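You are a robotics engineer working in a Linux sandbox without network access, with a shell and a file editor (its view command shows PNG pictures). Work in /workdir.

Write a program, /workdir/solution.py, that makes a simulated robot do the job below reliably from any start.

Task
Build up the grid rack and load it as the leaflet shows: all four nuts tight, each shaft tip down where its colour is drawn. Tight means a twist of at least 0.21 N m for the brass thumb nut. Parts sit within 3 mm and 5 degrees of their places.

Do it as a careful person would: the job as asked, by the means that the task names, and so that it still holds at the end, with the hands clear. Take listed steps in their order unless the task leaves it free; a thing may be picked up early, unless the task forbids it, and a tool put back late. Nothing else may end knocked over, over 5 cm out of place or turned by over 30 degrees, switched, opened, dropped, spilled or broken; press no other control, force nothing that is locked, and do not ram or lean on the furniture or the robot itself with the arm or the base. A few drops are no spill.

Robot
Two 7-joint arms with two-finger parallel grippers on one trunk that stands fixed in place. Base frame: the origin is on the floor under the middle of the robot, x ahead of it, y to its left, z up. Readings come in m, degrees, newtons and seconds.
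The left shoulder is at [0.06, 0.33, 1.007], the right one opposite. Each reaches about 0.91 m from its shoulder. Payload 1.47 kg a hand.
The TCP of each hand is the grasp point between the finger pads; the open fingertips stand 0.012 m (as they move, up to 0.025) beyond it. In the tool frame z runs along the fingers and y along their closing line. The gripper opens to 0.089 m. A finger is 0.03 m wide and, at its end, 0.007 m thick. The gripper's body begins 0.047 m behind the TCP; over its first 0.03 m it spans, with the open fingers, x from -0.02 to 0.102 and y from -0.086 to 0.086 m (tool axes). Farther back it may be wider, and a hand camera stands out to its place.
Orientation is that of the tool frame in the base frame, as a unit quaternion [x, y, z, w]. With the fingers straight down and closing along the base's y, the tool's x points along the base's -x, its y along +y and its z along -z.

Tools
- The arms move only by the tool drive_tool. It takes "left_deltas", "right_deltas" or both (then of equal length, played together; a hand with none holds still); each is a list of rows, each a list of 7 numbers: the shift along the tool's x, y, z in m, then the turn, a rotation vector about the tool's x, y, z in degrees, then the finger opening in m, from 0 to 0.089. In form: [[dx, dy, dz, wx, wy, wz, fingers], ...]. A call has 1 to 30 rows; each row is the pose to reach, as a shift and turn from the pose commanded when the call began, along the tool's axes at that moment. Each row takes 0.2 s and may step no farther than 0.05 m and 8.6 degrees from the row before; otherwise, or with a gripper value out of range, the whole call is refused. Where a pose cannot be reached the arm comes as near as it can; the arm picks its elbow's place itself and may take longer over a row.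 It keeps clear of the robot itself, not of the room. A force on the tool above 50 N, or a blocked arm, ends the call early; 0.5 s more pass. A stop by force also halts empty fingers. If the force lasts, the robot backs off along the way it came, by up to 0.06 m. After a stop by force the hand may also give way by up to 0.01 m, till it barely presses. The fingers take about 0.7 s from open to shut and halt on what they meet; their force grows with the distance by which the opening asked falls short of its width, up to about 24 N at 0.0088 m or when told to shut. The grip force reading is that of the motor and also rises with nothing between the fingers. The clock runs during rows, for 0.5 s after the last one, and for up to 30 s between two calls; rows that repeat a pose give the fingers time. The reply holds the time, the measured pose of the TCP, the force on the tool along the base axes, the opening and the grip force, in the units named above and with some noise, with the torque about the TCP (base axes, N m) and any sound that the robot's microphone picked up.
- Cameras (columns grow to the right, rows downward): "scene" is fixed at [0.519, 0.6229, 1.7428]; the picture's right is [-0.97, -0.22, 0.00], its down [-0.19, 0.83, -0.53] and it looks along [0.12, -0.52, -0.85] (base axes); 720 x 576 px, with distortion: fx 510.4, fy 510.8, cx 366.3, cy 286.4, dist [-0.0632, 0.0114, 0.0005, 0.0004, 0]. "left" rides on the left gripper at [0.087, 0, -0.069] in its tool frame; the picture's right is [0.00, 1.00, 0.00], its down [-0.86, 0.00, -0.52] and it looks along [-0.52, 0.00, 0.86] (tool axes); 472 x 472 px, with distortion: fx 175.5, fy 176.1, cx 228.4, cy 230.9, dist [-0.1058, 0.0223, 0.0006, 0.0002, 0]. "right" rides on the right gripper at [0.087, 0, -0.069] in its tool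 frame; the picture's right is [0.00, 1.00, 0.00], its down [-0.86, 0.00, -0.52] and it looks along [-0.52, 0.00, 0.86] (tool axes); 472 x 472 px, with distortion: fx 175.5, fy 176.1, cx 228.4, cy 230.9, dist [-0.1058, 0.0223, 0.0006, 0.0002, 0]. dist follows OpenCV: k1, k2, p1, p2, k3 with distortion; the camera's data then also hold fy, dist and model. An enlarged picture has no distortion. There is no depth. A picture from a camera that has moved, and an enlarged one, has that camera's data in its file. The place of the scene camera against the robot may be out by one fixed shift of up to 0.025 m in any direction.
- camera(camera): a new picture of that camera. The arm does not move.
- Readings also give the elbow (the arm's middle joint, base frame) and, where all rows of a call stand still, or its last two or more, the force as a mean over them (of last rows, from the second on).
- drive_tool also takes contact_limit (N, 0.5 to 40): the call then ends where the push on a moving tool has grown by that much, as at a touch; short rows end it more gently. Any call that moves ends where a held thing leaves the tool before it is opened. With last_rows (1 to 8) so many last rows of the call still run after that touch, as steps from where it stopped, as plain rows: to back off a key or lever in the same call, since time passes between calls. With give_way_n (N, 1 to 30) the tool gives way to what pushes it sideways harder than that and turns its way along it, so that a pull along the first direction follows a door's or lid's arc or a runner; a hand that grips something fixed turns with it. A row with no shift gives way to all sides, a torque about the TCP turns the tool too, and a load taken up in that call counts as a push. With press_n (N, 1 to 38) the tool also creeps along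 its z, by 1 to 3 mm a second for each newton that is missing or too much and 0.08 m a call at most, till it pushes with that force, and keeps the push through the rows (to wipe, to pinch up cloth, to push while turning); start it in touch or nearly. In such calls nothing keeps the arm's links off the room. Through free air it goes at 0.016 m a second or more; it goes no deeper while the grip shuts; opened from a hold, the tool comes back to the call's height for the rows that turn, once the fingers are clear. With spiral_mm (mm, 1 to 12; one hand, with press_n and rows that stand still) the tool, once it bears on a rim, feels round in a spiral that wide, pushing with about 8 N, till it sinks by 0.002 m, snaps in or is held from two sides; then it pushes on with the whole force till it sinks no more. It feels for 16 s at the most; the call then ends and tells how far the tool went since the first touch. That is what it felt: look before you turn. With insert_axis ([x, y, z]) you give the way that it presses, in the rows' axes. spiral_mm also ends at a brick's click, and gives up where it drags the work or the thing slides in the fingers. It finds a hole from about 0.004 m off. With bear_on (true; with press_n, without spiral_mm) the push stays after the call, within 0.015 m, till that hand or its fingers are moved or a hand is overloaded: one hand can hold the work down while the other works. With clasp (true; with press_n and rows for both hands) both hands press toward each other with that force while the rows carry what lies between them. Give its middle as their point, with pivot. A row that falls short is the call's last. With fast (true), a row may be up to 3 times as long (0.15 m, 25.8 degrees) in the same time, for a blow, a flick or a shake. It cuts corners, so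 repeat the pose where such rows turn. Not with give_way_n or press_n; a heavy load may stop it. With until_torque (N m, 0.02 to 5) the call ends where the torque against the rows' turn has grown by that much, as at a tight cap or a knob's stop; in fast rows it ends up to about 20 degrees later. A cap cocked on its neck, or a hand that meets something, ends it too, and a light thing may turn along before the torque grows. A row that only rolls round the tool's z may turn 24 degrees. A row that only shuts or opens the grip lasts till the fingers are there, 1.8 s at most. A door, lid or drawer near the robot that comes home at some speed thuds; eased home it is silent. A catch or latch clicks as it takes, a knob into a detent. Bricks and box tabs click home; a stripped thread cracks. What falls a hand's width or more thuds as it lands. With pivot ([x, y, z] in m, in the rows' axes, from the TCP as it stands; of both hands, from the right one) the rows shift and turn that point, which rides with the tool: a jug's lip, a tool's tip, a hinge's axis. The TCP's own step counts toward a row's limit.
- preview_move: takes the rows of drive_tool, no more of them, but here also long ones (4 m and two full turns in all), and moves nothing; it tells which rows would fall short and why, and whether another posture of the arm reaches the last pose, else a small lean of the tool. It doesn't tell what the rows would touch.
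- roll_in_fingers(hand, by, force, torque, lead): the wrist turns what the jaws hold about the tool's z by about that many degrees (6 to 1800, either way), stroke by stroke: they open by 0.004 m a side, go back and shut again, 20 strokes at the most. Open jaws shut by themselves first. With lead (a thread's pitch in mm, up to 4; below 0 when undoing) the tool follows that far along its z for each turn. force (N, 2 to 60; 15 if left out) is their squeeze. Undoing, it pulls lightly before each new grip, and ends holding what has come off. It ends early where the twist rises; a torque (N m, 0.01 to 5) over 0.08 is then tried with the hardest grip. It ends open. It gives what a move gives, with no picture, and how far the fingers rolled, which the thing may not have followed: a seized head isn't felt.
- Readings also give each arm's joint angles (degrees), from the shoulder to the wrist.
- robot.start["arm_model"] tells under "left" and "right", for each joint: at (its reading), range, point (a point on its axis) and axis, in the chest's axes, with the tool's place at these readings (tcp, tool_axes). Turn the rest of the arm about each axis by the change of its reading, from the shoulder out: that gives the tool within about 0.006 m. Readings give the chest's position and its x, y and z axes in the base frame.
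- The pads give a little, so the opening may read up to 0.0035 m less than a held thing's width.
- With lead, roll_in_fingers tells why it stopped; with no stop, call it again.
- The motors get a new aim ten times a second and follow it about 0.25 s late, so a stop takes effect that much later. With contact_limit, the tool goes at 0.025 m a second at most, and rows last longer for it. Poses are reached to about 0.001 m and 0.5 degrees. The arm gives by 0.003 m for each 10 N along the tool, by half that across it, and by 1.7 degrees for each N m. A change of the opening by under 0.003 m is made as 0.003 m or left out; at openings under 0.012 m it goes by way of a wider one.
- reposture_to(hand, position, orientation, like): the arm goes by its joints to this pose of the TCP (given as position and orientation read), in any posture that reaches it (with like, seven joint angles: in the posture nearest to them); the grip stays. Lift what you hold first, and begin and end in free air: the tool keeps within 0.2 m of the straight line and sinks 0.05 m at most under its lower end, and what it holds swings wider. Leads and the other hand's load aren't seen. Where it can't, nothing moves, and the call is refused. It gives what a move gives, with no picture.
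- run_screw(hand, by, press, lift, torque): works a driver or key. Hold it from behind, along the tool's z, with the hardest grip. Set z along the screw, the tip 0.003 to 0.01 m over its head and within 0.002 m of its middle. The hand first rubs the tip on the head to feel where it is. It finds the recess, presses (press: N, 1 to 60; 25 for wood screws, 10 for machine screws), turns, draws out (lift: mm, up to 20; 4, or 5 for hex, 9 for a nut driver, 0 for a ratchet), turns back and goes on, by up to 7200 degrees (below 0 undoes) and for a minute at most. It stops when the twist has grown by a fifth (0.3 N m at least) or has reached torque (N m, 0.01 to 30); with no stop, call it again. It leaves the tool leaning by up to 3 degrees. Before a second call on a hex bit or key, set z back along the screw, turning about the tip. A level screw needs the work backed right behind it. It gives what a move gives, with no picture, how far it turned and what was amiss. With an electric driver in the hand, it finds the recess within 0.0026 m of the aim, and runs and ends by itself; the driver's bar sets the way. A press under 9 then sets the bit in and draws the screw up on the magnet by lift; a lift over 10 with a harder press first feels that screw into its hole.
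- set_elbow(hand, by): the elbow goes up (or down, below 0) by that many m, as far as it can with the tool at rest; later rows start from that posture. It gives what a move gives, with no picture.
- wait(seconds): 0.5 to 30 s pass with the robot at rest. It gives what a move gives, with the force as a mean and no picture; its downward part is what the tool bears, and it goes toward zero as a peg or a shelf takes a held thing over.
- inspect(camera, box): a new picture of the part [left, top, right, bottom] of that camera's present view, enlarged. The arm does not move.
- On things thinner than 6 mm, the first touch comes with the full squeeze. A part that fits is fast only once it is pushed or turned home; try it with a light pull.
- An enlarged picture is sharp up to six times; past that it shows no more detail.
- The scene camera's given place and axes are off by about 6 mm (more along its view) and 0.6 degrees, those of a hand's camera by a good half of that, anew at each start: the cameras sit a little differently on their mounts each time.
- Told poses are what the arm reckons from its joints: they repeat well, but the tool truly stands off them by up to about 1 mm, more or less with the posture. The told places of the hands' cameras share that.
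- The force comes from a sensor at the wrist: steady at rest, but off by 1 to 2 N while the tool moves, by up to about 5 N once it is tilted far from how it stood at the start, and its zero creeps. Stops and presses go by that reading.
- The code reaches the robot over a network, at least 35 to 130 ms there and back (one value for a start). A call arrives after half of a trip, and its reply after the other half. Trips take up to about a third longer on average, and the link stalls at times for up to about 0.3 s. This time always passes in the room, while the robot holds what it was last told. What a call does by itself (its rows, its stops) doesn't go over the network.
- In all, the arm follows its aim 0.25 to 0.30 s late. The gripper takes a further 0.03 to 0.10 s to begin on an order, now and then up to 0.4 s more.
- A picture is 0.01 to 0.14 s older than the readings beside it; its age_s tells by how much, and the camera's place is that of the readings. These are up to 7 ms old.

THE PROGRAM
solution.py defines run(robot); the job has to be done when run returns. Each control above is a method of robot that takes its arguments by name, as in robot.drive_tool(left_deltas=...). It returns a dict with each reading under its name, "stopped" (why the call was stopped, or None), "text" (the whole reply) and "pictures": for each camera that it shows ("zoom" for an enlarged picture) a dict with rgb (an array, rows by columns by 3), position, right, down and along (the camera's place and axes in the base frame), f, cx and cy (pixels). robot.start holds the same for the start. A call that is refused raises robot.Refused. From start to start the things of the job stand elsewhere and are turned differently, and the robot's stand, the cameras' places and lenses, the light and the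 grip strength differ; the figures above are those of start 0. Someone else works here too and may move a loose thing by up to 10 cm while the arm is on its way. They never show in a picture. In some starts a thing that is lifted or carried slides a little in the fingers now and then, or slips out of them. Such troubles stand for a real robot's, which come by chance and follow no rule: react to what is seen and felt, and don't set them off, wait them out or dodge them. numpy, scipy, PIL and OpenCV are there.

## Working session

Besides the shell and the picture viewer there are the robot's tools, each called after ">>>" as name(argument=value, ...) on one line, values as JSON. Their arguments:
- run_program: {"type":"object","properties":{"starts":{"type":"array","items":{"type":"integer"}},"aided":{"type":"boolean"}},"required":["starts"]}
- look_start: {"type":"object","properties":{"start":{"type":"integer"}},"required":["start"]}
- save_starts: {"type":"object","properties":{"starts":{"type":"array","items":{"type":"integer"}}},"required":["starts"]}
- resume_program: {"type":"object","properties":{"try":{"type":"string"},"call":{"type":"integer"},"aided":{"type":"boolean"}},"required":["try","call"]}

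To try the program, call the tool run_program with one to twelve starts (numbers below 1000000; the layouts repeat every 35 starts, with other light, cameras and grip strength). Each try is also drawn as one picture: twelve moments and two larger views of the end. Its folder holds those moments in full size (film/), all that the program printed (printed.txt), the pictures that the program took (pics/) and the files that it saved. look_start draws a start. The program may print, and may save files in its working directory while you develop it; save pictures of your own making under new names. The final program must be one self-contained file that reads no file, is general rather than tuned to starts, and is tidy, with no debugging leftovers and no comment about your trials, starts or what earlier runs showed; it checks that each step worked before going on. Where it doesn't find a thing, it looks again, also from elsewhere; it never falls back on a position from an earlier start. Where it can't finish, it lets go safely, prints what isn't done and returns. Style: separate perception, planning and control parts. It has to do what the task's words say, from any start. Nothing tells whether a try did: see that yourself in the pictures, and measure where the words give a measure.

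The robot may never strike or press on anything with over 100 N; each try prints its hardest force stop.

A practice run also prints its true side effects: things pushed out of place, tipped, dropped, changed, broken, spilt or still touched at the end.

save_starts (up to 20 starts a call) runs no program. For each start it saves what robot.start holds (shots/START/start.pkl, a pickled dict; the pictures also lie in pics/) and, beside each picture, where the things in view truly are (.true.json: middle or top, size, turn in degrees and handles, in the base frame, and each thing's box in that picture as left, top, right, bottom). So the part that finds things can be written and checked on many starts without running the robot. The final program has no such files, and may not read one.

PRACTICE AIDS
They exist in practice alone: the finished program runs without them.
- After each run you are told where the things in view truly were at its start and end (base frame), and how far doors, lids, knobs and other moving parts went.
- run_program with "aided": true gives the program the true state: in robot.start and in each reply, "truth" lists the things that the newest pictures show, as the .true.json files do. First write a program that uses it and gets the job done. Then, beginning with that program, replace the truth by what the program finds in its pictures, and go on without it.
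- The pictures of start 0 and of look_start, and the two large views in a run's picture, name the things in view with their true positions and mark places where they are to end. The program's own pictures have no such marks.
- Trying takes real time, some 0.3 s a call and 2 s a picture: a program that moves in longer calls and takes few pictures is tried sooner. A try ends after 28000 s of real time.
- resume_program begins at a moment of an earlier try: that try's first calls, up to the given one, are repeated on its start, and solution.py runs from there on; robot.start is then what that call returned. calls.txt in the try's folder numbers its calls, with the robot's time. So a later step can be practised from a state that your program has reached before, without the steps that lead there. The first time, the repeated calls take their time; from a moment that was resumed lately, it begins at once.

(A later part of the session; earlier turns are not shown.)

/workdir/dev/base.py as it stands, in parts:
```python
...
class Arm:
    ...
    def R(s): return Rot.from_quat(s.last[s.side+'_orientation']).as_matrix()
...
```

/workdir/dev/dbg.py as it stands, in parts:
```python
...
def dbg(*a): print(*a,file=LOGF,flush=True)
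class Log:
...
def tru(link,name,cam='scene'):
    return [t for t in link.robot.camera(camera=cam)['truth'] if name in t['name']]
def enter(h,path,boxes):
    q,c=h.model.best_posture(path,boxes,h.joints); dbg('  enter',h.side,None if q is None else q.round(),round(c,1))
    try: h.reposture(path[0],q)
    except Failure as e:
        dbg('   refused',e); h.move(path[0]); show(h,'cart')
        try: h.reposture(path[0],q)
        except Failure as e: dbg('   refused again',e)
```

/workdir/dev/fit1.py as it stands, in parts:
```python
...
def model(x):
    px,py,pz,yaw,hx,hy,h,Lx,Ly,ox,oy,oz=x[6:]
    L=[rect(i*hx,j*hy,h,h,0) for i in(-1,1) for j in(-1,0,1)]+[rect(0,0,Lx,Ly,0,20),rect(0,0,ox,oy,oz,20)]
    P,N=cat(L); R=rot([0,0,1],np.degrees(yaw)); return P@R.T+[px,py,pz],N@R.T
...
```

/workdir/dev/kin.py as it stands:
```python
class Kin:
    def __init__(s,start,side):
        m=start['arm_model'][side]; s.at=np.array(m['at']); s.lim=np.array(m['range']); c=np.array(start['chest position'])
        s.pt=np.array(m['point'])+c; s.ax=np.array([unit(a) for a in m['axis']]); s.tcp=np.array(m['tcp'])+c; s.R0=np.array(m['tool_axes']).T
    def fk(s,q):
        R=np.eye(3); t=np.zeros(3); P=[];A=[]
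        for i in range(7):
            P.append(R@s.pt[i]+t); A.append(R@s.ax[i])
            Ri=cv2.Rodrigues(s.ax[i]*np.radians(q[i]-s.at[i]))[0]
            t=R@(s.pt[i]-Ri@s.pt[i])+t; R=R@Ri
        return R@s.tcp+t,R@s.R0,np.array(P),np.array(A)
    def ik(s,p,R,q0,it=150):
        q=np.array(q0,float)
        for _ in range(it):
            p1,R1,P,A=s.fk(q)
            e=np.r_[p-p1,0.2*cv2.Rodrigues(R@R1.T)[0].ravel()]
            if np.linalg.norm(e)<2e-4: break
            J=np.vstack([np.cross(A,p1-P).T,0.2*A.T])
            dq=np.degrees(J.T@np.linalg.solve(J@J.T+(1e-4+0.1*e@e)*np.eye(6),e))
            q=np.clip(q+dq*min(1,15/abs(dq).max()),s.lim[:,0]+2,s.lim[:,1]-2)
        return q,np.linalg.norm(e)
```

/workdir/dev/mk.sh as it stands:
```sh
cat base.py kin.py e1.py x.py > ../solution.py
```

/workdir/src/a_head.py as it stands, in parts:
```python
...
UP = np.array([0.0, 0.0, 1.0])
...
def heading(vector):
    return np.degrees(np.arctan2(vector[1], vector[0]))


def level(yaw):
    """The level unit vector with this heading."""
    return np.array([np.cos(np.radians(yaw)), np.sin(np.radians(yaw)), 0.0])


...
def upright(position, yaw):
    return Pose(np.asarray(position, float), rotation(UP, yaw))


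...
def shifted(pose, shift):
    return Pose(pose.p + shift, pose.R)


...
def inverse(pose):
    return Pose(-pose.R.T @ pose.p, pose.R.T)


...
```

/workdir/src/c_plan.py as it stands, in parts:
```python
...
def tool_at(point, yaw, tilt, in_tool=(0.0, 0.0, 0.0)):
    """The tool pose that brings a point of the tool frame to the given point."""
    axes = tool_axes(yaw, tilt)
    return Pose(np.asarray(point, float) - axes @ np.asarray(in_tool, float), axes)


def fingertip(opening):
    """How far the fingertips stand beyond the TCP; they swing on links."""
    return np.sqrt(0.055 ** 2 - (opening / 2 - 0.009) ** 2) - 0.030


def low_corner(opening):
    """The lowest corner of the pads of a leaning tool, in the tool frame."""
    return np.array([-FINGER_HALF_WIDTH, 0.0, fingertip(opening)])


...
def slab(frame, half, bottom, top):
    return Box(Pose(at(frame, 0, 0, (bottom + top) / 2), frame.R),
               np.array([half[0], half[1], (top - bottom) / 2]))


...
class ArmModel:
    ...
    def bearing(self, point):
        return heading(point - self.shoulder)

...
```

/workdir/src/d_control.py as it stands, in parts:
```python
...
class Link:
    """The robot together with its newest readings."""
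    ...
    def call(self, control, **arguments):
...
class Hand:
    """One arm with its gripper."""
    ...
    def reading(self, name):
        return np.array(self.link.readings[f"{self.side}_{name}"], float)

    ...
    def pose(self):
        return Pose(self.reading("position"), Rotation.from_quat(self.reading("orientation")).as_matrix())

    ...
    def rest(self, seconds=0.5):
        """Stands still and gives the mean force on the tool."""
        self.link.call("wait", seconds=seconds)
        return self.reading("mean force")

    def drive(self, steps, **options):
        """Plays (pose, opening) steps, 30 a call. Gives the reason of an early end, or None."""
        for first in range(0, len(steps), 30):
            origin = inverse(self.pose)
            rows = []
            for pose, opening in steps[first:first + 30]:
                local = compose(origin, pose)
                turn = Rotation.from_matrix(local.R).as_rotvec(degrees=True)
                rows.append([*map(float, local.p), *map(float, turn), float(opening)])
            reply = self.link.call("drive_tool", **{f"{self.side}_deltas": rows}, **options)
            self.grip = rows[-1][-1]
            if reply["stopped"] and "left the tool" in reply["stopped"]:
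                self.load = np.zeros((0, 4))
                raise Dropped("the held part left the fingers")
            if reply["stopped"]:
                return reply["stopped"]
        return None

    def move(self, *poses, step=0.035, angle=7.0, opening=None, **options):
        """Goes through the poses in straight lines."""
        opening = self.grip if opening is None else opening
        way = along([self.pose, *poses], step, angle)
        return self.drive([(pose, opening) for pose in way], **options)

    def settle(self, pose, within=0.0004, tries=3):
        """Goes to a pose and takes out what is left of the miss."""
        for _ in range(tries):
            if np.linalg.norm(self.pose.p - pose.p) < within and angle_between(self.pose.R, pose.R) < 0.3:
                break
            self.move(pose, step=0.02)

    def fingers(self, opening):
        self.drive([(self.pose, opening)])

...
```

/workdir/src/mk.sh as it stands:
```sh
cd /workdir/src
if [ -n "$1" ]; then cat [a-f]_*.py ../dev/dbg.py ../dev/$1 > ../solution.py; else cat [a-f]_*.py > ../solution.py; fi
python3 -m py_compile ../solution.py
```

```bash
cd /workdir; d=runs/$(ls runs | tail -1); grep -E ">>|TQ|stopped|heard" $d/log.txt | cut -c1-400; tail -22 $d/log.txt | cut -c1-300
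```

```text
TQ (array([ 2.99, -1.55,  0.04]), array([ 0.0667, -0.07  ,  0.0233]), np.float64(0.014937333333333204)) (array([0.11, 0.23, 0.15]), array([ 0.    ,  0.01  , -0.0267]), np.float64(-0.028650666666666644)) 0.04358799999999985
>> stroke0 [0.794, 0.199, 0.905] 144.0 0 [0.897, 0.912]
>> stroke3 [0.794, 0.199, 0.904] -64.0 0 [0.896, 0.911]
TQ (array([ 2.97, -0.01,  0.27]), array([-0.04  ,  0.0433,  0.07  ]), np.float64(0.05430900000000001)) (array([ 0.03, -0.09,  0.29]), array([0.0433, 0.0267, 0.0133]), np.float64(0.01368133333333333)) 0.04062766666666668
>> stroke6 [0.794, 0.199, 0.903] 84.0 0 [0.896, 0.911]
>> stroke9 [0.794, 0.199, 0.903] -127.0 0 [0.895, 0.91]
TQ (array([ 0.12, -0.24,  2.52]), array([ 0.02  , -0.0033,  0.    ]), np.float64(0.000707999999999982)) (array([ 0.01, -0.08, -0.05]), array([ 0.0167, -0.0067,  0.0067]), np.float64(0.007054666666666662)) -0.00634666666666668
>> stroke12 [0.794, 0.199, 0.902] 25.0 0 [0.894, 0.909]
>> stroke15 [0.794, 0.199, 0.901] 170.0 0 [0.894, 0.909]
TQ (array([-1.45,  3.07,  0.32]), array([0.0767, 0.1833, 0.0167]), np.float64(0.008063666666666755)) (array([ 0.4 , -0.22, -0.1 ]), array([ 0.0267,  0.03  , -0.0133]), np.float64(-0.01361133333333336)) 0.021675000000000118
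>> stroke18 [0.794, 0.199, 0.9] -40.0 0 [0.893, 0.908]
>> stroke21 [0.794, 0.199, 0.9] 109.0 0 [0.892, 0.907]
TQ (array([-3.63,  1.86, -0.09]), array([ 0.1133, -0.0867,  0.0133]), np.float64(0.02377633333333347)) (array([-0.24,  0.05, -0.03]), array([-0.0067, -0.0267,  0.0167]), np.float64(0.017510666666666664)) 0.006265666666666805
>> stroke24 [0.794, 0.199, 0.899] -102.0 0 [0.891, 0.906]
>> stroke27 [0.794, 0.199, 0.898] 52.0 0 [0.891, 0.906]
TQ (array([-0.43, -0.47,  0.05]), array([ 0.0267,  0.0433, -0.0033]), np.float64(0.0015656666666666505)) (array([ 0.26, -0.06,  0.34]), array([ 0.05  ,  0.06  , -0.0167]), np.float64(-0.017804666666666667)) 0.019370333333333316
>> stroke30 [0.794, 0.199, 0.897] -151.0 0 [0.89, 0.905]
#175 t462 drive_tool {'left_deltas': 9, 'until_torque': 0.2} p[0.7868, 0.2029, 0.9205] q[-10, 36, 24, 98, 26, 4, -46] F[0.1, -0.2, 0.2] T[-0.03, 0.16, -0.1] w0.0272 g28.0 stopped in row 8 (left hand): the torque grew by the amount asked; the commanded pose is now the measured one
TQ (array([-1.28,  0.2 ,  0.19]), array([ 0.02,  0.06, -0.12]), np.float64(-0.11644799999999998)) (array([ 0.47, -0.01,  0.26]), array([ 0.02  ,  0.0767, -0.0167]), np.float64(-0.01842766666666666)) -0.09802033333333332
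>> stroke31 [0.794, 0.199, 0.897] -173.0 0 [0.89, 0.905]
#167 t451 wait {'seconds': 0.5} p[0.7887, 0.2046, 0.9214] q[-22, 42, 36, 90, 26, 21, -68] F[-0.7, -0.5, 0.0] T[0.06, 0.03, -0.03] w0.0276 g28.5 
#168 t452 drive_tool {'left_deltas': 1} p[0.7887, 0.2047, 0.9224] q[-22, 42, 36, 90, 25, 21, -67] F[0.2, 0.0, 0.4] T[0.03, 0.05, -0.02] w0.0364 g0.1 
#169 t453 wait {'seconds': 0.5} p[0.7887, 0.2046, 0.9223] q[-22, 42, 36, 90, 25, 21, -67] F[0.3, -0.1, 0.3] T[0.04, 0.06, -0.02] w0.0364 g0.0 
#170 t454 wait {'seconds': 0.5} p[0.7887, 0.2047, 0.9223] q[-22, 42, 36, 90, 25, 21, -67] F[0.3, -0.1, 0.4] T[0.05, 0.06, -0.02] w0.0364 g0.1 
#171 t456 wait {'seconds': 0.5} p[0.7887, 0.2046, 0.9223] q[-22, 42, 36, 90, 25, 21, -67] F[0.3, -0.2, 0.3] T[0.06, 0.06, -0.01] w0.0364 g0.0 
TQ (array([-0.43, -0.47,  0.05]), array([ 0.0267,  0.0433, -0.0033]), np.float64(0.0015656666666666505)) (array([ 0.26, -0.06,  0.34]), array([ 0.05  ,  0.06  , -0.0167]), np.float64(-0.017804666666666667)) 0.019370333333333316
#172 camera {'camera': 'left'}
>> stroke30 [0.794, 0.199, 0.897] -151.0 0 [0.89, 0.905]
#173 t458 drive_tool {'left_deltas': 9} p[0.7869, 0.1967, 0.9205] q[60, 58, -61, 90, 30, 21, 31] F[0.4, -0.1, 0.3] T[0.01, 0.08, 0.05] w0.0364 g0.0 
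#174 t459 drive_tool {'left_deltas': 1} p[0.787, 0.1957, 0.9203] q[60, 58, -61, 90, 30, 21, 31] F[0.1, -1.6, 0.4] T[0.02, 0.02, 0.08] w0.0279 g28.0 
#175 t462 drive_tool {'left_deltas': 9, 'until_torque': 0.2} p[0.7868, 0.2029, 0.9205] q[-10, 36, 24, 98, 26, 4, -46] F[0.1, -0.2, 0.2] T[-0.03, 0.16, -0.1] w0.0272 g28.0 stopped in row 8 (left hand): the torque grew by the amount asked; the commanded pose is now the measured one
#176 t463 wait {'seconds': 0.5} p[0.7867, 0.2029, 0.9205] q[-10, 36, 24, 98, 26, 4, -46] F[-1.3, 0.0, 0.3] T[0.03, -0.03, -0.1] w0.0272 g27.8 
#177 t464 wait {'seconds': 0.5} p[0.7867, 0.2029, 0.9205] q[-9, 36, 24, 98, 26, 4, -46] F[-1.4, 0.4, 0.1] T[0.08, 0.15, -0.15] w0.0272 g27.8 
#178 t465 wait {'seconds': 0.5} p[0.7868, 0.2029, 0.9205] q[-9, 36, 24, 98, 26, 4, -46] F[-1.4, 0.4, 0.4] T[-0.05, 0.06, -0.11] w0.0276 g28.2 
#179 t466 drive_tool {'left_deltas': 1} p[0.7869, 0.203, 0.9206] q[-9, 36, 24, 98, 26, 4, -46] F[0.5, 0.0, 0.2] T[0.02, 0.07, -0.02] w0.0356 g0.0 
#180 t467 wait {'seconds': 0.5} p[0.7868, 0.2029, 0.9204] q[-9, 36, 24, 98, 26, 4, -46] F[0.4, 0.0, 0.3] T[0.02, 0.07, -0.01] w0.0356 g0.0 
#181 t469 wait {'seconds': 0.5} p[0.7868, 0.2029, 0.9205] q[-9, 36, 24, 98, 26, 4, -46] F[0.5, 0.0, 0.3] T[0.02, 0.08, -0.02] w0.0356 g0.1 
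#182 t470 wait {'seconds': 0.5} p[0.7868, 0.2029, 0.9205] q[-9, 36, 24, 98, 26, 4, -46] F[0.5, 0.0, 0.3] T[0.02, 0.08, -0.02] w0.0356 g0.0 
TQ (array([-1.28,  0.2 ,  0.19]), array([ 0.02,  0.06, -0.12]), np.float64(-0.11644799999999998)) (array([ 0.47, -0.01,  0.26]), array([ 0.02  ,  0.0767, -0.0167]), np.float64(-0.01842766666666666)) -0.09802033333333332
#183 camera {'camera': 'left'}
>> stroke31 [0.794, 0.199, 0.897] -173.0 0 [0.89, 0.905]
#184 inspect {'camera': 'left', 'box': [180, 235, 280, 335]}
```

```bash
cd /workdir; tail -3 runs/010_start2/calls.txt; cat > dev/x4.py <<'E'
def run(robot):
    link=Link(Log(robot)); L,R=Hand(link,'left'),Hand(link,'right')
    C=np.array([0.72,0.08,0.78]); W=[slab(upright([1,0,0.74],0),(2,2),-0.1,0)]
    def nut(tag):
        n=tru(link,'nut','left'); n.sort(key=lambda t:-t['centre'][2]); dbg('>>',tag,n[0]['centre'],n[0]['yaw'],n[0]['tilt'],n[0]['foot_top_z']); return n[0]
    th=47; lc=low_corner(0.028)
    s=C+[0.074,0.119,0.109+0.003]; b=L.model.bearing(s); H=35
    P=lambda d,dz=0: tool_at(s+UP*dz,b+d,th,lc)
    def tq():
        T=[]
        for k in range(4):
            F=L.rest(); T.append(L.reading('ft_torque'))
        T=np.array(T)
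        return F,T[:,2], (np.mean(T,0)+np.cross(L.pose.p-s,F))[2]
    L.move(P(20),opening=0.036); z0=tq(); dbg('TQ0',z0); L.fingers(0); dbg('TQ',tq())
    for d in (19,18,17,16,15,13,11,8,5,0,-5,-10,-20,-30):
        r=L.drive([(P(d),0)]) if d>=0 else L.move(P(d),angle=2); a=tq(); dbg('TQ',d,round(heading(L.pose.R[:,2])-b,1),a,round(a[2]-z0[2],3),r); nut('')
    L.fingers(0.036); dbg('TQ',tq()); nut('')
E
sh src/mk.sh x4.py
```

```text
283 469.7 s wait
284 469.9 s camera
285 470.0 s inspect
```

>>> resume_program(try="010_start2", call=284, aided=true)

```text
start 2: the program ran to its end; ended at 571 s after 100 calls; force stops 0; side effects: none; picture: runs/011_start2/film.png
truly, at the start (base frame, m): grid plate middle [0.73, 0.41, 0.763], turned -90.0 degrees; tall spacer middle [0.582, 0.487, 0.799], turned -90.0 degrees; tall spacer middle [0.582, 0.422, 0.799], turned -90.0 degrees; tall spacer middle [0.582, 0.357, 0.799], turned -90.0 degrees; tall spacer middle [0.582, 0.292, 0.799], turned -90.0 degrees; red banded shaft middle [0.66, -0.14, 0.78], turned 0.0 degrees; blue banded shaft middle [0.66, -0.198, 0.78], turned 0.0 degrees; blue banded shaft middle [0.66, -0.256, 0.78], turned 0.0 degrees; red banded shaft middle [0.66, -0.314, 0.78], turned 0.0 degrees; blue banded shaft middle [0.66, -0.372, 0.78], turned 0.0 degrees; red banded shaft middle [0.66, -0.43, 0.78], turned 0.0 degrees; brass thumb nut middle [0.58, 0.055, 0.747], turned -98.0 degrees; brass thumb nut middle [0.563, 0.199, 0.747], turned -115.0 degrees; brass thumb nut middle [0.583, 0.25, 0.747], turned -79.0 degrees; brass thumb nut middle [0.572, -0.026, 0.747], turned -33.0 degrees
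truly, at the end (base frame, m): grid plate middle [0.721, 0.08, 0.888], turned -90.0 degrees; tall spacer middle [0.646, 0.2, 0.834], turned -119.0 degrees; tall spacer middle [0.646, -0.04, 0.834], turned -132.0 degrees; tall spacer middle [0.794, 0.199, 0.834], turned -103.0 degrees; tall spacer middle [0.793, -0.039, 0.834], turned -112.0 degrees; red banded shaft middle [0.66, -0.14, 0.78], turned 0.0 degrees; blue banded shaft middle [0.66, -0.198, 0.78], turned 0.0 degrees; blue banded shaft middle [0.66, -0.256, 0.78], turned 0.0 degrees; red banded shaft middle [0.66, -0.314, 0.78], turned 0.0 degrees; blue banded shaft middle [0.66, -0.372, 0.78], turned 0.0 degrees; red banded shaft middle [0.66, -0.43, 0.78], turned 0.0 degrees; brass thumb nut middle [0.58, 0.055, 0.747], turned -98.0 degrees; brass thumb nut middle [0.794, 0.199, 0.897], turned -175.0 degrees; brass thumb nut middle [0.583, 0.25, 0.747], turned -79.0 degrees; brass thumb nut middle [0.572, -0.026, 0.747], turned -33.0 degrees; leaflet middle [1.078, 0.138, 0.873], turned -74.0 degrees
```

```bash
cd /workdir; d=runs/$(ls runs | tail -1); grep -E ">>|TQ|stopped|heard" $d/log.txt | cut -c1-250
```

```text
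TQ0 (array([ 0.14, -0.13,  0.04]), array([0.01, 0.02, 0.01, 0.02]), np.float64(0.016035999999999988))
TQ (array([ 0.06, -0.9 ,  0.1 ]), array([-0.01,  0.05,  0.03,  0.08]), np.float64(0.04386599999999991))
TQ 19 19.3 (array([ 3.64, -1.16,  0.01]), array([ 0.05,  0.02,  0.12, -0.02]), np.float64(0.05473999999999993)) 0.039 None
>>  [0.794, 0.199, 0.897] -173.0 0 [0.89, 0.905]
TQ 18 18.0 (array([ 7.37, -1.32, -2.05]), array([0.16, 0.07, 0.04, 0.07]), np.float64(0.10187399999999985)) 0.086 None
>>  [0.794, 0.199, 0.897] -173.0 0 [0.89, 0.905]
TQ 17 16.9 (array([ 7.94, -1.5 , -2.99]), array([0.06, 0.03, 0.04, 0.1 ]), np.float64(0.07495200000000013)) 0.059 None
>>  [0.794, 0.199, 0.897] -173.0 0 [0.89, 0.905]
TQ 16 15.9 (array([ 7.92, -1.18, -3.58]), array([0.2 , 0.12, 0.07, 0.03]), np.float64(0.12109600000000004)) 0.105 None
>>  [0.794, 0.199, 0.897] -173.0 0 [0.89, 0.905]
TQ 15 15.5 (array([ 8.36, -1.27, -4.8 ]), array([ 0.04,  0.02,  0.01, -0.03]), np.float64(0.026467000000000098)) 0.01 None
>>  [0.794, 0.199, 0.897] -173.0 0 [0.89, 0.905]
TQ 13 12.5 (array([ 8.41, -1.75, -4.27]), array([ 0.04,  0.  , -0.03,  0.01]), np.float64(0.022713999999999877)) 0.007 None
>>  [0.794, 0.199, 0.897] -173.0 0 [0.89, 0.905]
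TQ 11 11.2 (array([ 8.05, -1.19, -5.16]), array([ 0.04,  0.01,  0.  , -0.04]), np.float64(0.014581999999999951)) -0.001 None
>>  [0.794, 0.199, 0.897] -173.0 0 [0.89, 0.905]
TQ 8 8.0 (array([ -0.19,  -1.4 , -11.58]), array([ 0.05,  0.06, -0.09, -0.03]), np.float64(0.010595999999999961)) -0.005 None
>>  [0.794, 0.199, 0.897] -173.0 0 [0.89, 0.905]
TQ 5 4.8 (array([ -2.52,  -2.28, -11.46]), array([0.25, 0.1 , 0.1 , 0.1 ]), np.float64(0.16005999999999973)) 0.144 None
>>  [0.794, 0.199, 0.897] -173.0 0 [0.89, 0.905]
TQ 0 0.4 (array([ -2.62,  -2.43, -10.6 ]), array([0.13, 0.14, 0.13, 0.13]), np.float64(0.1548599999999998)) 0.139 None
>>  [0.794, 0.199, 0.897] -173.0 0 [0.89, 0.905]
TQ -5 -4.9 (array([-2.38, -2.18, -9.8 ]), array([ 0.06, -0.03, -0.02,  0.03]), np.float64(0.029821999999999797)) 0.014 None
>>  [0.794, 0.199, 0.897] -173.0 0 [0.89, 0.905]
TQ -10 -10.4 (array([ 1.13, -3.65, -9.26]), array([-0.01, -0.05, -0.03, -0.07]), np.float64(-0.02042100000000004)) -0.036 None
>>  [0.794, 0.199, 0.897] -173.0 0 [0.89, 0.905]
TQ -20 -19.6 (array([ 0.  , -4.  , -8.41]), array([0.09, 0.21, 0.11, 0.1 ]), np.float64(0.15229999999999994)) 0.136 None
>>  [0.794, 0.199, 0.897] -174.0 0 [0.89, 0.905]
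TQ -30 -29.5 (array([-0.25, -4.78, -4.77]), array([ 0.04, -0.02,  0.1 , -0.01]), np.float64(0.05843599999999992)) 0.042 None
>>  [0.794, 0.199, 0.897] -175.0 0 [0.89, 0.905]
TQ (array([0.14, 0.19, 0.16]), array([-0.02, -0.03, -0.03, -0.02]), np.float64(-0.026774999999999976))
>>  [0.794, 0.199, 0.897] -175.0 0 [0.89, 0.905]
```

```bash
cd /workdir; d=runs/$(ls runs | tail -1); grep -E "drive_tool" $d/log.txt | cut -c1-250; grep -v -E "^(left|right)_(elbow|joint)" $d/calls.txt | tail -3; ls $d
```

```text
#1 t473 drive_tool {'left_deltas': 6} p[0.787, 0.198, 0.919] q[50, 46, -44, 96, 29, 7, 9] F[0.1, -0.1, -0.1] T[0.02, 0.01, 0.02] w0.0356 g0.0 
#6 t478 drive_tool {'left_deltas': 1} p[0.787, 0.1979, 0.9191] q[50, 46, -44, 96, 29, 7, 9] F[-0.3, -0.3, 0.1] T[-0.19, 0.05, 0.06] w0.0279 g27.8 
#11 t484 drive_tool {'left_deltas': 1} p[0.787, 0.1979, 0.9191] q[50, 46, -43, 96, 29, 7, 9] F[3.6, -1.3, 0.0] T[-0.09, -0.04, 0.18] w0.0279 g27.6 
#17 t489 drive_tool {'left_deltas': 1} p[0.7868, 0.198, 0.9191] q[48, 44, -41, 96, 29, 6, 7] F[7.9, -1.6, -2.0] T[-0.07, -0.14, 0.18] w0.0279 g28.0 
#23 t495 drive_tool {'left_deltas': 1} p[0.7866, 0.1981, 0.9191] q[47, 44, -40, 97, 29, 5, 5] F[8.1, -1.6, -2.8] T[0.17, -0.16, 0.11] w0.0279 g28.2 
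#29 t500 drive_tool {'left_deltas': 1} p[0.7865, 0.1981, 0.9192] q[46, 43, -38, 97, 29, 4, 4] F[7.9, -1.3, -3.1] T[0.04, -0.13, 0.2] w0.0279 g27.2 
#35 t506 drive_tool {'left_deltas': 1} p[0.7864, 0.1982, 0.9192] q[45, 42, -37, 98, 29, 4, 3] F[8.5, -1.4, -5.0] T[-0.01, -0.11, 0.1] w0.0279 g27.9 
#41 t512 drive_tool {'left_deltas': 1} p[0.7859, 0.1986, 0.9192] q[41, 40, -32, 98, 29, 3, -2] F[9.3, -2.2, -4.5] T[-0.03, -0.11, 0.15] w0.0279 g27.9 
#47 t517 drive_tool {'left_deltas': 1} p[0.7852, 0.1988, 0.9193] q[38, 39, -29, 99, 28, 1, -4] F[8.1, -1.2, -5.2] T[-0.09, -0.16, 0.04] w0.0276 g28.3 
#53 t523 drive_tool {'left_deltas': 1} p[0.7846, 0.1994, 0.9194] q[33, 37, -23, 99, 28, 1, -9] F[4.0, -1.4, -4.4] T[-0.18, -0.06, 0.08] w0.0276 g28.0 
#59 t528 drive_tool {'left_deltas': 1} p[0.785, 0.1998, 0.9196] q[28, 36, -16, 99, 27, 0, -14] F[-2.2, -2.1, -11.4] T[0.04, 0.18, 0.23] w0.0276 g27.7 
#65 t534 drive_tool {'left_deltas': 1} p[0.7862, 0.2004, 0.9198] q[18, 35, -6, 99, 26, -1, -22] F[-3.4, -2.7, -10.5] T[-0.05, 0.2, 0.14] w0.0276 g27.9 
#71 t540 drive_tool {'left_deltas': 3} p[0.7871, 0.201, 0.9202] q[8, 34, 5, 99, 26, -1, -29] F[-2.4, -2.7, -9.8] T[0.04, 0.13, 0.13] w0.0279 g28.0 
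#77 t546 drive_tool {'left_deltas': 3} p[0.7877, 0.2017, 0.9209] q[-2, 35, 16, 99, 25, 1, -38] F[1.2, -3.5, -9.5] T[-0.17, 0.1, 0.02] w0.0279 g28.3 
#83 t553 drive_tool {'left_deltas': 5} p[0.7877, 0.2029, 0.922] q[-14, 37, 28, 97, 23, 6, -49] F[0.5, -4.6, -9.5] T[-0.18, 0.03, 0.3] w0.0276 g27.8 
#89 t559 drive_tool {'left_deltas': 6} p[0.7878, 0.2042, 0.9227] q[-22, 41, 37, 93, 22, 14, -60] F[-0.3, -5.1, -4.8] T[-0.08, 0.04, 0.15] w0.0279 g28.3 
#95 t566 drive_tool {'left_deltas': 1} p[0.7878, 0.2033, 0.923] q[-22, 41, 37, 93, 22, 15, -61] F[0.2, 0.2, 0.1] T[0.0, 0.04, -0.03] w0.036 g0.1 
382 569.6 s wait
383 570.7 s wait
384 570.9 s camera
calls.txt
film
film.png
log.txt
pics
printed.txt
solution.py
```

View /workdir/runs/010_start2/s.png

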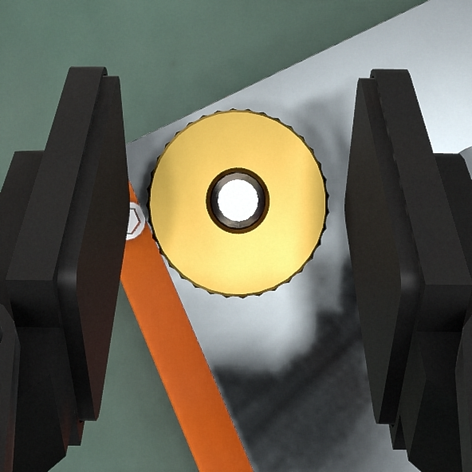

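```bash
cd /workdir; python3 - <<'E'
s=open('src/d_control.py').read()
s=s.replace('''    def drive(self, steps, **options):
        """Plays (pose, opening) steps, 30 a call. Gives the reason of an early end, or None."""
        for first in range(0, len(steps), 30):
            origin = inverse(self.pose)
''','''    def drive(self, steps, start=None, **options):
        """Plays (pose, opening) steps, 30 a call. Gives the reason of an early end, or None.

        Steps count from the measured pose, which takes out the arm's miss. A hand that
        holds something fixed gives the pose it was last sent to as start instead."""
        for first in range(0, len(steps), 30):
            origin = inverse(self.pose if start is None else steps[first - 1][0] if first else start)
''')
open('src/d_control.py','w').write(s)
E
cat > dev/x4.py <<'E'
def run(robot):
    link=Link(Log(robot)); L,R=Hand(link,'left'),Hand(link,'right')
    C=np.array([0.72,0.08,0.78]); W=[slab(upright([1,0,0.74],0),(2,2),-0.1,0)]
    def nut(tag):
        n=tru(link,'nut','left'); n.sort(key=lambda t:-t['centre'][2]); dbg('>>',tag,n[0]['centre'],n[0]['yaw'],n[0]['tilt'],n[0]['foot_top_z']); return n[0]
    lc=low_corner(0.028); print(nut(''))
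    s=C+[0.074,0.119,0.109]; b=L.model.bearing(s); H=35
    for th,fw,up in ((47,0,0.003),(60,0.006,0.002)):
      P=lambda d,dz=0: tool_at(s+UP*(dz+up)+level(b+d)*fw,b+d,th,lc)
      for lim in (0.2,0.25,0.3,0.35,0.4,0.5):
        L.move(P(15),opening=0.036); L.settle(P(15)); L.fingers(0)
        r=L.drive([(P(d),0) for d in np.linspace(15,-15,16)[1:]],start=P(15),until_torque=lim)
        dbg('TQ',th,lim,round(heading(L.pose.R[:,2])-b,1),r and r[:30],L.reading('ft_force'),L.reading('ft_torque')); L.fingers(0.036); nut('')
E
sh src/mk.sh x4.py
```

```text
(no output)
```

>>> resume_program(try="010_start2", call=284, aided=true)

```text
start 2: the program ran to its end; ended at 594 s after 91 calls; force stops 0; side effects: none; picture: runs/012_start2/film.png
truly, at the start (base frame, m): grid plate middle [0.73, 0.41, 0.763], turned -90.0 degrees; tall spacer middle [0.582, 0.487, 0.799], turned -90.0 degrees; tall spacer middle [0.582, 0.422, 0.799], turned -90.0 degrees; tall spacer middle [0.582, 0.357, 0.799], turned -90.0 degrees; tall spacer middle [0.582, 0.292, 0.799], turned -90.0 degrees; red banded shaft middle [0.66, -0.14, 0.78], turned 0.0 degrees; blue banded shaft middle [0.66, -0.198, 0.78], turned 0.0 degrees; blue banded shaft middle [0.66, -0.256, 0.78], turned 0.0 degrees; red banded shaft middle [0.66, -0.314, 0.78], turned 0.0 degrees; blue banded shaft middle [0.66, -0.372, 0.78], turned 0.0 degrees; red banded shaft middle [0.66, -0.43, 0.78], turned 0.0 degrees; brass thumb nut middle [0.58, 0.055, 0.747], turned -98.0 degrees; brass thumb nut middle [0.563, 0.199, 0.747], turned -115.0 degrees; brass thumb nut middle [0.583, 0.25, 0.747], turned -79.0 degrees; brass thumb nut middle [0.572, -0.026, 0.747], turned -33.0 degrees
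truly, at the end (base frame, m): grid plate middle [0.721, 0.08, 0.888], turned -90.0 degrees; tall spacer middle [0.646, 0.2, 0.834], turned -119.0 degrees; tall spacer middle [0.646, -0.04, 0.834], turned -132.0 degrees; tall spacer middle [0.794, 0.199, 0.834], turned -103.0 degrees; tall spacer middle [0.793, -0.039, 0.834], turned -112.0 degrees; red banded shaft middle [0.66, -0.14, 0.78], turned 0.0 degrees; blue banded shaft middle [0.66, -0.198, 0.78], turned 0.0 degrees; blue banded shaft middle [0.66, -0.256, 0.78], turned 0.0 degrees; red banded shaft middle [0.66, -0.314, 0.78], turned 0.0 degrees; blue banded shaft middle [0.66, -0.372, 0.78], turned 0.0 degrees; red banded shaft middle [0.66, -0.43, 0.78], turned 0.0 degrees; brass thumb nut middle [0.58, 0.055, 0.747], turned -98.0 degrees; brass thumb nut middle [0.794, 0.199, 0.897], turned -177.0 degrees; brass thumb nut middle [0.583, 0.25, 0.747], turned -79.0 degrees; brass thumb nut middle [0.572, -0.026, 0.747], turned -33.0 degrees; leaflet middle [1.078, 0.138, 0.873], turned -74.0 degrees
{'name': 'brass thumb nut', 'centre': [0.794, 0.199, 0.897], 'size': [0.028, 0.028, 0.015], 'yaw': -173.0, 'tilt': 0, 'foot_top_z': [0.89, 0.905]}
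```

```bash
cd /workdir; d=runs/$(ls runs | tail -1); grep -E ">>|TQ|heard" $d/log.txt | cut -c1-250
```

```text
>>  [0.794, 0.199, 0.897] -173.0 0 [0.89, 0.905]
TQ 47 0.2 7.6 stopped in row 5 (left hand):  [0.6 0.4 1.7] [-0.01  0.1  -0.05]
>>  [0.794, 0.199, 0.897] -172.0 0 [0.89, 0.905]
TQ 47 0.25 5.2 stopped in row 6 (left hand):  [ 0.6  2.2 -0.2] [ 0.19 -0.03 -0.17]
>>  [0.794, 0.199, 0.897] -172.0 0 [0.89, 0.905]
TQ 47 0.3 4.9 stopped in row 6 (left hand):  [0.9 0.1 0.6] [ 0.14 -0.08 -0.17]
>>  [0.794, 0.199, 0.897] -173.0 0 [0.89, 0.905]
TQ 47 0.35 1.6 stopped in row 8 (left hand):  [-0.5  0.3 -0.3] [-0.02 -0.03 -0.11]
>>  [0.794, 0.199, 0.897] -173.0 0 [0.89, 0.905]
TQ 47 0.4 -14.7 None [0.  0.2 0.2] [-0.14  0.03  0.27]
>>  [0.794, 0.199, 0.897] -174.0 0 [0.89, 0.905]
TQ 47 0.5 -14.5 None [-0.5 -0.1  0.2] [0.11 0.09 0.24]
>>  [0.794, 0.199, 0.897] -174.0 0 [0.89, 0.905]
TQ 60 0.2 5.7 stopped in row 6 (left hand):  [0.5 0.9 0.4] [-0.05 -0.06 -0.24]
>>  [0.794, 0.199, 0.897] -174.0 0 [0.89, 0.905]
TQ 60 0.25 4.2 stopped in row 6 (left hand):  [-0.5  0.3  0.1] [-0.01  0.12 -0.18]
>>  [0.794, 0.199, 0.897] -175.0 0 [0.89, 0.905]
TQ 60 0.3 -14.9 None [-2.3  1.3  0.9] [0.08 0.03 0.25]
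>>  [0.794, 0.199, 0.897] -175.0 0 [0.89, 0.905]
TQ 60 0.35 -2.0 stopped in row 10 (left hand): [0.4 2.3 0.2] [ 0.03 -0.03 -0.18]
>>  [0.794, 0.199, 0.897] -176.0 0 [0.89, 0.905]
TQ 60 0.4 -0.7 stopped in row 9 (left hand):  [ 0.1 -0.6  0.5] [ 0.1   0.03 -0.13]
>>  [0.794, 0.199, 0.897] -176.0 0 [0.89, 0.905]
TQ 60 0.5 -14.9 None [1.7 4.1 0.7] [0.12 0.15 0.17]
>>  [0.794, 0.199, 0.897] -177.0 0 [0.89, 0.905]
```

```bash
cd /workdir; cat > dev/x4.py <<'E'
def run(robot):
    link=Link(Log(robot)); L,R=Hand(link,'left'),Hand(link,'right')
    C=np.array([0.72,0.08,0.78]); W=[slab(upright([1,0,0.74],0),(2,2),-0.1,0)]
    def nut():
        n=tru(link,'nut','left'); n.sort(key=lambda t:-t['centre'][2]); return n[0]['yaw']
    lc=low_corner(0.028)
    s=C+[0.074,0.119,0.109]; b=L.model.bearing(s); H=35
    th,fw,up=47,0.003,0.003
    P=lambda d,dz=0: tool_at(s+UP*(dz+up)+level(b+d)*fw,b+d,th,lc)
    def tq(n=8):
        T=[]
        for k in range(n):
            F=L.rest(); T.append(L.reading('ft_torque'))
        T=np.array(T)
        return F,round(T[:,2].std(),3), round((np.mean(T,0)+np.cross(L.pose.p-s,F))[2],3)
    L.move(P(20),opening=0.036); L.settle(P(20)); dbg('TQ0',tq(4),nut()); L.fingers(0); last=20
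    for d in (18,16,14,12,10,8,6,4,2,0,-2,-4,-6,-8,-12,-16,-20):
        L.drive([(P(x),0) for x in np.arange(last-0.5,d-0.1,-0.5)],start=P(last)); last=d
        dbg('TQ',d,round(heading(L.pose.R[:,2])-b,1),tq(),nut())
    L.fingers(0.036); dbg('TQ0',tq(4),nut())
E
sh src/mk.sh x4.py
```

```text
(no output)
```

>>> resume_program(try="010_start2", call=273, aided=true)

```text
start 2: the program ran to its end; ended at 657 s after 186 calls; force stops 0; side effects: none; picture: runs/013_start2/film.png
truly, at the start (base frame, m): grid plate middle [0.73, 0.41, 0.763], turned -90.0 degrees; tall spacer middle [0.582, 0.487, 0.799], turned -90.0 degrees; tall spacer middle [0.582, 0.422, 0.799], turned -90.0 degrees; tall spacer middle [0.582, 0.357, 0.799], turned -90.0 degrees; tall spacer middle [0.582, 0.292, 0.799], turned -90.0 degrees; red banded shaft middle [0.66, -0.14, 0.78], turned 0.0 degrees; blue banded shaft middle [0.66, -0.198, 0.78], turned 0.0 degrees; blue banded shaft middle [0.66, -0.256, 0.78], turned 0.0 degrees; red banded shaft middle [0.66, -0.314, 0.78], turned 0.0 degrees; blue banded shaft middle [0.66, -0.372, 0.78], turned 0.0 degrees; red banded shaft middle [0.66, -0.43, 0.78], turned 0.0 degrees; brass thumb nut middle [0.58, 0.055, 0.747], turned -98.0 degrees; brass thumb nut middle [0.563, 0.199, 0.747], turned -115.0 degrees; brass thumb nut middle [0.583, 0.25, 0.747], turned -79.0 degrees; brass thumb nut middle [0.572, -0.026, 0.747], turned -33.0 degrees
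truly, at the end (base frame, m): grid plate middle [0.721, 0.08, 0.888], turned -90.0 degrees; tall spacer middle [0.646, 0.2, 0.834], turned -119.0 degrees; tall spacer middle [0.646, -0.04, 0.834], turned -132.0 degrees; tall spacer middle [0.794, 0.199, 0.834], turned -103.0 degrees; tall spacer middle [0.793, -0.039, 0.834], turned -112.0 degrees; red banded shaft middle [0.66, -0.14, 0.78], turned 0.0 degrees; blue banded shaft middle [0.66, -0.198, 0.78], turned 0.0 degrees; blue banded shaft middle [0.66, -0.256, 0.78], turned 0.0 degrees; red banded shaft middle [0.66, -0.314, 0.78], turned 0.0 degrees; blue banded shaft middle [0.66, -0.372, 0.78], turned 0.0 degrees; red banded shaft middle [0.66, -0.43, 0.78], turned 0.0 degrees; brass thumb nut middle [0.58, 0.055, 0.747], turned -98.0 degrees; brass thumb nut middle [0.794, 0.199, 0.897], turned -173.0 degrees; brass thumb nut middle [0.583, 0.25, 0.747], turned -79.0 degrees; brass thumb nut middle [0.572, -0.026, 0.747], turned -33.0 degrees; leaflet middle [1.078, 0.138, 0.873], turned -74.0 degrees
```

```bash
cd /workdir; d=runs/$(ls runs | tail -1); grep -E ">>|TQ|heard" $d/log.txt | cut -c1-250
```

```text
TQ0 (array([ 0.15, -0.16, -0.02]), np.float64(0.011), np.float64(0.028)) -151.0
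TQ 18 18.1 (array([ 0.29, -0.66,  0.1 ]), np.float64(0.009), np.float64(0.099)) -153.0
TQ 16 16.0 (array([ 0.37, -0.51,  0.04]), np.float64(0.007), np.float64(0.092)) -155.0
TQ 14 14.0 (array([ 0.1 , -0.54, -0.05]), np.float64(0.014), np.float64(0.091)) -157.0
TQ 12 12.0 (array([ 0.73, -0.43,  0.01]), np.float64(0.025), np.float64(0.058)) -159.0
TQ 10 9.9 (array([ 0.6 , -0.92,  0.07]), np.float64(0.028), np.float64(0.08)) -161.0
TQ 8 8.1 (array([ 0.38, -0.7 ,  0.19]), np.float64(0.035), np.float64(0.077)) -163.0
TQ 6 6.2 (array([ 3.39, -0.91,  0.08]), np.float64(0.022), np.float64(0.018)) -164.0
TQ 4 3.9 (array([ 3.31, -1.26,  0.35]), np.float64(0.041), np.float64(0.031)) -164.0
TQ 2 2.1 (array([ 3.54, -1.1 ,  0.37]), np.float64(0.034), np.float64(0.022)) -165.0
TQ 0 -0.3 (array([ 2.59, -1.68,  0.69]), np.float64(0.032), np.float64(-0.005)) -165.0
TQ -2 -2.0 (array([ 2.72, -2.61,  0.09]), np.float64(0.047), np.float64(0.056)) -165.0
TQ -4 -4.1 (array([ 2.59, -2.35,  0.55]), np.float64(0.058), np.float64(-0.012)) -166.0
TQ -6 -5.9 (array([ 3.2 , -2.13,  0.63]), np.float64(0.062), np.float64(0.031)) -167.0
TQ -8 -7.7 (array([ 3.17, -2.09,  0.82]), np.float64(0.074), np.float64(0.006)) -168.0
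TQ -12 -11.6 (array([ 2.67, -2.22,  0.18]), np.float64(0.102), np.float64(0.071)) -171.0
TQ -16 -15.3 (array([ 0.55, -0.19,  0.26]), np.float64(0.111), np.float64(0.018)) -172.0
TQ -20 -19.3 (array([ 2.2 , -1.62,  0.43]), np.float64(0.144), np.float64(0.097)) -173.0
TQ0 (array([-0.4 ,  0.18,  0.07]), np.float64(0.011), np.float64(0.008)) -173.0
```

```bash
cd /workdir; tail -1 runs/013_start2/calls.txt; cat > dev/x4.py <<'E'
def run(robot):
    link=Link(Log(robot)); L,R=Hand(link,'left'),Hand(link,'right')
    C=np.array([0.72,0.08,0.78]); W=[slab(upright([1,0,0.74],0),(2,2),-0.1,0)]
    def nut():
        n=tru(link,'nut','left'); n.sort(key=lambda t:-t['centre'][2]); return n[0]['yaw'],n[0]['tilt']
    lc=low_corner(0.028)
    s=C+[0.074,0.119,0.109]; b=L.model.bearing(s); H=35
    th,fw,up=47,0.003,0.003
    P=lambda d,dz=0: tool_at(s+UP*(dz+up)+level(b+d)*fw,b+d,th,lc)
    def tq(n=8):
        T=[]
        for k in range(n):
            F=L.rest(); T.append(L.reading('ft_torque'))
        T=np.array(T)
        return F,T.std(0).round(2), round((np.mean(T,0)+np.cross(L.pose.p-s,F))[2],3), T[:,2]
    dbg('TQ',[nut() for k in range(4)])
    for k in range(14):
        L.move(P(25),opening=0.036); L.settle(P(25)); L.fingers(0)
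        n=8 if k%2 else 26
        L.drive([(P(x),0) for x in np.linspace(25,-25,n)[1:]],start=P(25)); t0=L.reading('ft_torque')
        dbg('TQ',n,t0,tq(5),nut()); L.fingers(0.036)
E
sh src/mk.sh x4.py
```

```text
459 657.4 s camera
```

>>> resume_program(try="010_start2", call=284, aided=true)

```text
start 2: the program ran to its end; ended at 718 s after 183 calls; force stops 0; side effects: none; picture: runs/014_start2/film.png
truly, at the start (base frame, m): grid plate middle [0.73, 0.41, 0.763], turned -90.0 degrees; tall spacer middle [0.582, 0.487, 0.799], turned -90.0 degrees; tall spacer middle [0.582, 0.422, 0.799], turned -90.0 degrees; tall spacer middle [0.582, 0.357, 0.799], turned -90.0 degrees; tall spacer middle [0.582, 0.292, 0.799], turned -90.0 degrees; red banded shaft middle [0.66, -0.14, 0.78], turned 0.0 degrees; blue banded shaft middle [0.66, -0.198, 0.78], turned 0.0 degrees; blue banded shaft middle [0.66, -0.256, 0.78], turned 0.0 degrees; red banded shaft middle [0.66, -0.314, 0.78], turned 0.0 degrees; blue banded shaft middle [0.66, -0.372, 0.78], turned 0.0 degrees; red banded shaft middle [0.66, -0.43, 0.78], turned 0.0 degrees; brass thumb nut middle [0.58, 0.055, 0.747], turned -98.0 degrees; brass thumb nut middle [0.563, 0.199, 0.747], turned -115.0 degrees; brass thumb nut middle [0.583, 0.25, 0.747], turned -79.0 degrees; brass thumb nut middle [0.572, -0.026, 0.747], turned -33.0 degrees
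truly, at the end (base frame, m): grid plate middle [0.721, 0.08, 0.888], turned -90.0 degrees; tall spacer middle [0.646, 0.2, 0.834], turned -119.0 degrees; tall spacer middle [0.646, -0.04, 0.834], turned -132.0 degrees; tall spacer middle [0.794, 0.199, 0.834], turned -103.0 degrees; tall spacer middle [0.793, -0.039, 0.834], turned -112.0 degrees; red banded shaft middle [0.66, -0.14, 0.78], turned 0.0 degrees; blue banded shaft middle [0.66, -0.198, 0.78], turned 0.0 degrees; blue banded shaft middle [0.66, -0.256, 0.78], turned 0.0 degrees; red banded shaft middle [0.66, -0.314, 0.78], turned 0.0 degrees; blue banded shaft middle [0.66, -0.372, 0.78], turned 0.0 degrees; red banded shaft middle [0.66, -0.43, 0.78], turned 0.0 degrees; brass thumb nut middle [0.58, 0.055, 0.747], turned -98.0 degrees; brass thumb nut middle [0.794, 0.199, 0.897], turned 176.0 degrees; brass thumb nut middle [0.583, 0.25, 0.747], turned -79.0 degrees; brass thumb nut middle [0.572, -0.026, 0.747], turned -33.0 degrees; leaflet middle [1.078, 0.138, 0.873], turned -74.0 degrees
```

```bash
cd /workdir; d=runs/$(ls runs | tail -1); grep -E ">>|TQ|heard" $d/log.txt | cut -c1-250 | sed 's/array//g;s/np.float64//g'
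```

```text
TQ [(-173.0, 0), (-173.0, 0), (-173.0, 0), (-173.0, 0)]
TQ 26 [-0.01  0.02  0.22] (([ 3.57, -1.87,  0.21]), ([0.06, 0.09, 0.12]), (0.114), ([ 0.09,  0.23,  0.27,  0.02, -0.03])) (-175.0, 0)
TQ 8 [-0.07  0.06  0.25] (([ 0.03, -1.35,  0.32]), ([0.09, 0.12, 0.11]), (0.13), ([ 0.31, -0.02,  0.08,  0.11,  0.14])) (-176.0, 0)
TQ 26 [ 0.06 -0.12  0.36] (([ 3.51, -1.97,  0.27]), ([0.12, 0.14, 0.13]), (0.169), ([ 0.36,  0.28, -0.01,  0.14,  0.09])) (-177.0, 0)
TQ 8 [-0.06  0.02  0.34] (([ 3.14, -0.63,  0.48]), ([0.13, 0.12, 0.09]), (0.075), ([ 0.18,  0.08, -0.07,  0.17,  0.04])) (-178.0, 0)
TQ 26 [ 0.07 -0.11  0.4 ] (([ 2.13, -1.56, -0.02]), ([0.12, 0.12, 0.17]), (0.2), ([ 0.39,  0.03,  0.35,  0.27, -0.04])) (-179.0, 0)
TQ 8 [ 0.01 -0.06  0.33] (([-0.32, -0.47, -0.09]), ([0.08, 0.1 , 0.18]), (0.014), ([ 0.03, -0.15, -0.17,  0.34,  0.01])) (-179.0, 0)
TQ 26 [0.09 0.05 0.47] (([0.68, 2.65, 0.35]), ([0.13, 0.14, 0.18]), (0.241), ([ 0.43,  0.25,  0.35,  0.32, -0.09])) (180.0, 0)
TQ 8 [0.06 0.1  0.36] (([ 2.  , -0.07,  0.56]), ([0.14, 0.14, 0.15]), (0.136), ([ 0.18,  0.31, -0.1 ,  0.27,  0.04])) (179.0, 0)
TQ 26 [ 0.11 -0.1   0.43] (([ 2.31, -1.58,  0.79]), ([0.09, 0.11, 0.17]), (0.223), ([ 0.35,  0.35, -0.07,  0.37,  0.12])) (179.0, 0)
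TQ 8 [0.   0.02 0.33] (([ 1.93, -2.32,  0.85]), ([0.1 , 0.16, 0.18]), (0.083), ([ 0.03,  0.36, -0.12, -0.07,  0.2 ])) (178.0, 0)
TQ 26 [ 0.19 -0.05  0.34] (([1.08, 3.  , 0.52]), ([0.08, 0.11, 0.17]), (0.106), ([ 0.31, -0.06,  0.19, -0.11,  0.28])) (177.0, 0)
TQ 8 [-0.03 -0.04  0.28] (([ 0.84, -2.74,  0.73]), ([0.11, 0.12, 0.1 ]), (0.028), ([ 0.02,  0.04, -0.02,  0.19, -0.12])) (177.0, 0)
TQ 26 [0.04 0.   0.37] (([-1.26, -0.42,  0.37]), ([0.09, 0.13, 0.17]), (0.205), ([ 0.31,  0.22,  0.28,  0.32, -0.13])) (176.0, 0)
TQ 8 [-0.06 -0.07  0.31] (([ 2.71, -1.73,  0.46]), ([0.1 , 0.14, 0.18]), (0.08), ([ 0.03,  0.3 ,  0.28, -0.02, -0.18])) (176.0, 0)
```

```bash
cd /workdir; cat > dev/x5.py <<'E'
def run(robot):
    link=Link(Log(robot)); L,R=Hand(link,'left'),Hand(link,'right')
    C=np.array([0.72,0.08,0.78]); W=[slab(upright([1,0,0.74],0),(2,2),-0.1,0)]
    def nut(tag):
        n=tru(link,'nut','left'); n.sort(key=lambda t:-t['centre'][2]); dbg('>>',tag,n[0]['centre'],n[0]['yaw'],n[0]['tilt'],n[0]['foot_top_z'])
    lc=np.array([0,0,fingertip(0.028)])
    c=np.array([0.563,0.199,0.7425]); g=tool_at(c,0,0,lc)
    L.move(shifted(L.pose,UP*0.05+[-0.1,0,0]),opening=0.05)
    enter(L,[shifted(g,UP*0.22),g],W); L.move(shifted(g,UP*0.03)); L.settle(shifted(g,UP*0.01)); L.move(g,step=0.005,contact_limit=4); L.fingers(0)
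    L.move(shifted(g,UP*0.19)); nut('held')
    s=C+[-0.074,0.119,0.126+0.0025]; P=lambda dz=0: tool_at(s+UP*dz,0,0,lc)
    L.move(P(0.02)); L.settle(P(0.005)); nut('over')
    L.move(P(-0.012),step=0.002,contact_limit=4); nut('touch'); L.fingers(0.036); nut('open'); L.move(P(-0.009)); L.settle(P(-0.009))
    for k in range(4):
        r=link.call('roll_in_fingers',hand='left',by=1800,force=24,torque=0.21 if k<3 else 0.3,lead=1.25); nut('rolled')
E
sh src/mk.sh x5.py
```

```text
(no output)
```

>>> resume_program(try="007_start2", call=70, aided=true)

```text
start 2: the program ran to its end; ended at 244 s after 31 calls; force stops 2, the hardest at 59 N; side effects: none; picture: runs/015_start2/film.png
truly, at the start (base frame, m): grid plate middle [0.73, 0.41, 0.763], turned -90.0 degrees; tall spacer middle [0.582, 0.487, 0.799], turned -90.0 degrees; tall spacer middle [0.582, 0.422, 0.799], turned -90.0 degrees; tall spacer middle [0.582, 0.357, 0.799], turned -90.0 degrees; tall spacer middle [0.582, 0.292, 0.799], turned -90.0 degrees; red banded shaft middle [0.66, -0.14, 0.78], turned 0.0 degrees; blue banded shaft middle [0.66, -0.198, 0.78], turned 0.0 degrees; blue banded shaft middle [0.66, -0.256, 0.78], turned 0.0 degrees; red banded shaft middle [0.66, -0.314, 0.78], turned 0.0 degrees; blue banded shaft middle [0.66, -0.372, 0.78], turned 0.0 degrees; red banded shaft middle [0.66, -0.43, 0.78], turned 0.0 degrees; brass thumb nut middle [0.58, 0.055, 0.747], turned -98.0 degrees; brass thumb nut middle [0.563, 0.199, 0.747], turned -115.0 degrees; brass thumb nut middle [0.583, 0.25, 0.747], turned -79.0 degrees; brass thumb nut middle [0.572, -0.026, 0.747], turned -33.0 degrees
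truly, at the end (base frame, m): grid plate middle [0.721, 0.08, 0.888], turned -90.0 degrees; tall spacer middle [0.646, 0.2, 0.834], turned -119.0 degrees; tall spacer middle [0.646, -0.04, 0.834], turned -132.0 degrees; tall spacer middle [0.794, 0.199, 0.834], turned -103.0 degrees; tall spacer middle [0.793, -0.039, 0.834], turned -112.0 degrees; red banded shaft middle [0.66, -0.14, 0.78], turned 0.0 degrees; blue banded shaft middle [0.66, -0.198, 0.78], turned 0.0 degrees; blue banded shaft middle [0.66, -0.256, 0.78], turned 0.0 degrees; red banded shaft middle [0.66, -0.314, 0.78], turned 0.0 degrees; blue banded shaft middle [0.66, -0.372, 0.78], turned 0.0 degrees; red banded shaft middle [0.66, -0.43, 0.78], turned 0.0 degrees; brass thumb nut middle [0.58, 0.055, 0.747], turned -98.0 degrees; brass thumb nut middle [0.563, 0.199, 0.747], turned -115.0 degrees; brass thumb nut middle [0.583, 0.25, 0.747], turned -79.0 degrees; brass thumb nut middle [0.572, -0.026, 0.747], turned -33.0 degrees; leaflet middle [1.078, 0.138, 0.873], turned -74.0 degrees
```

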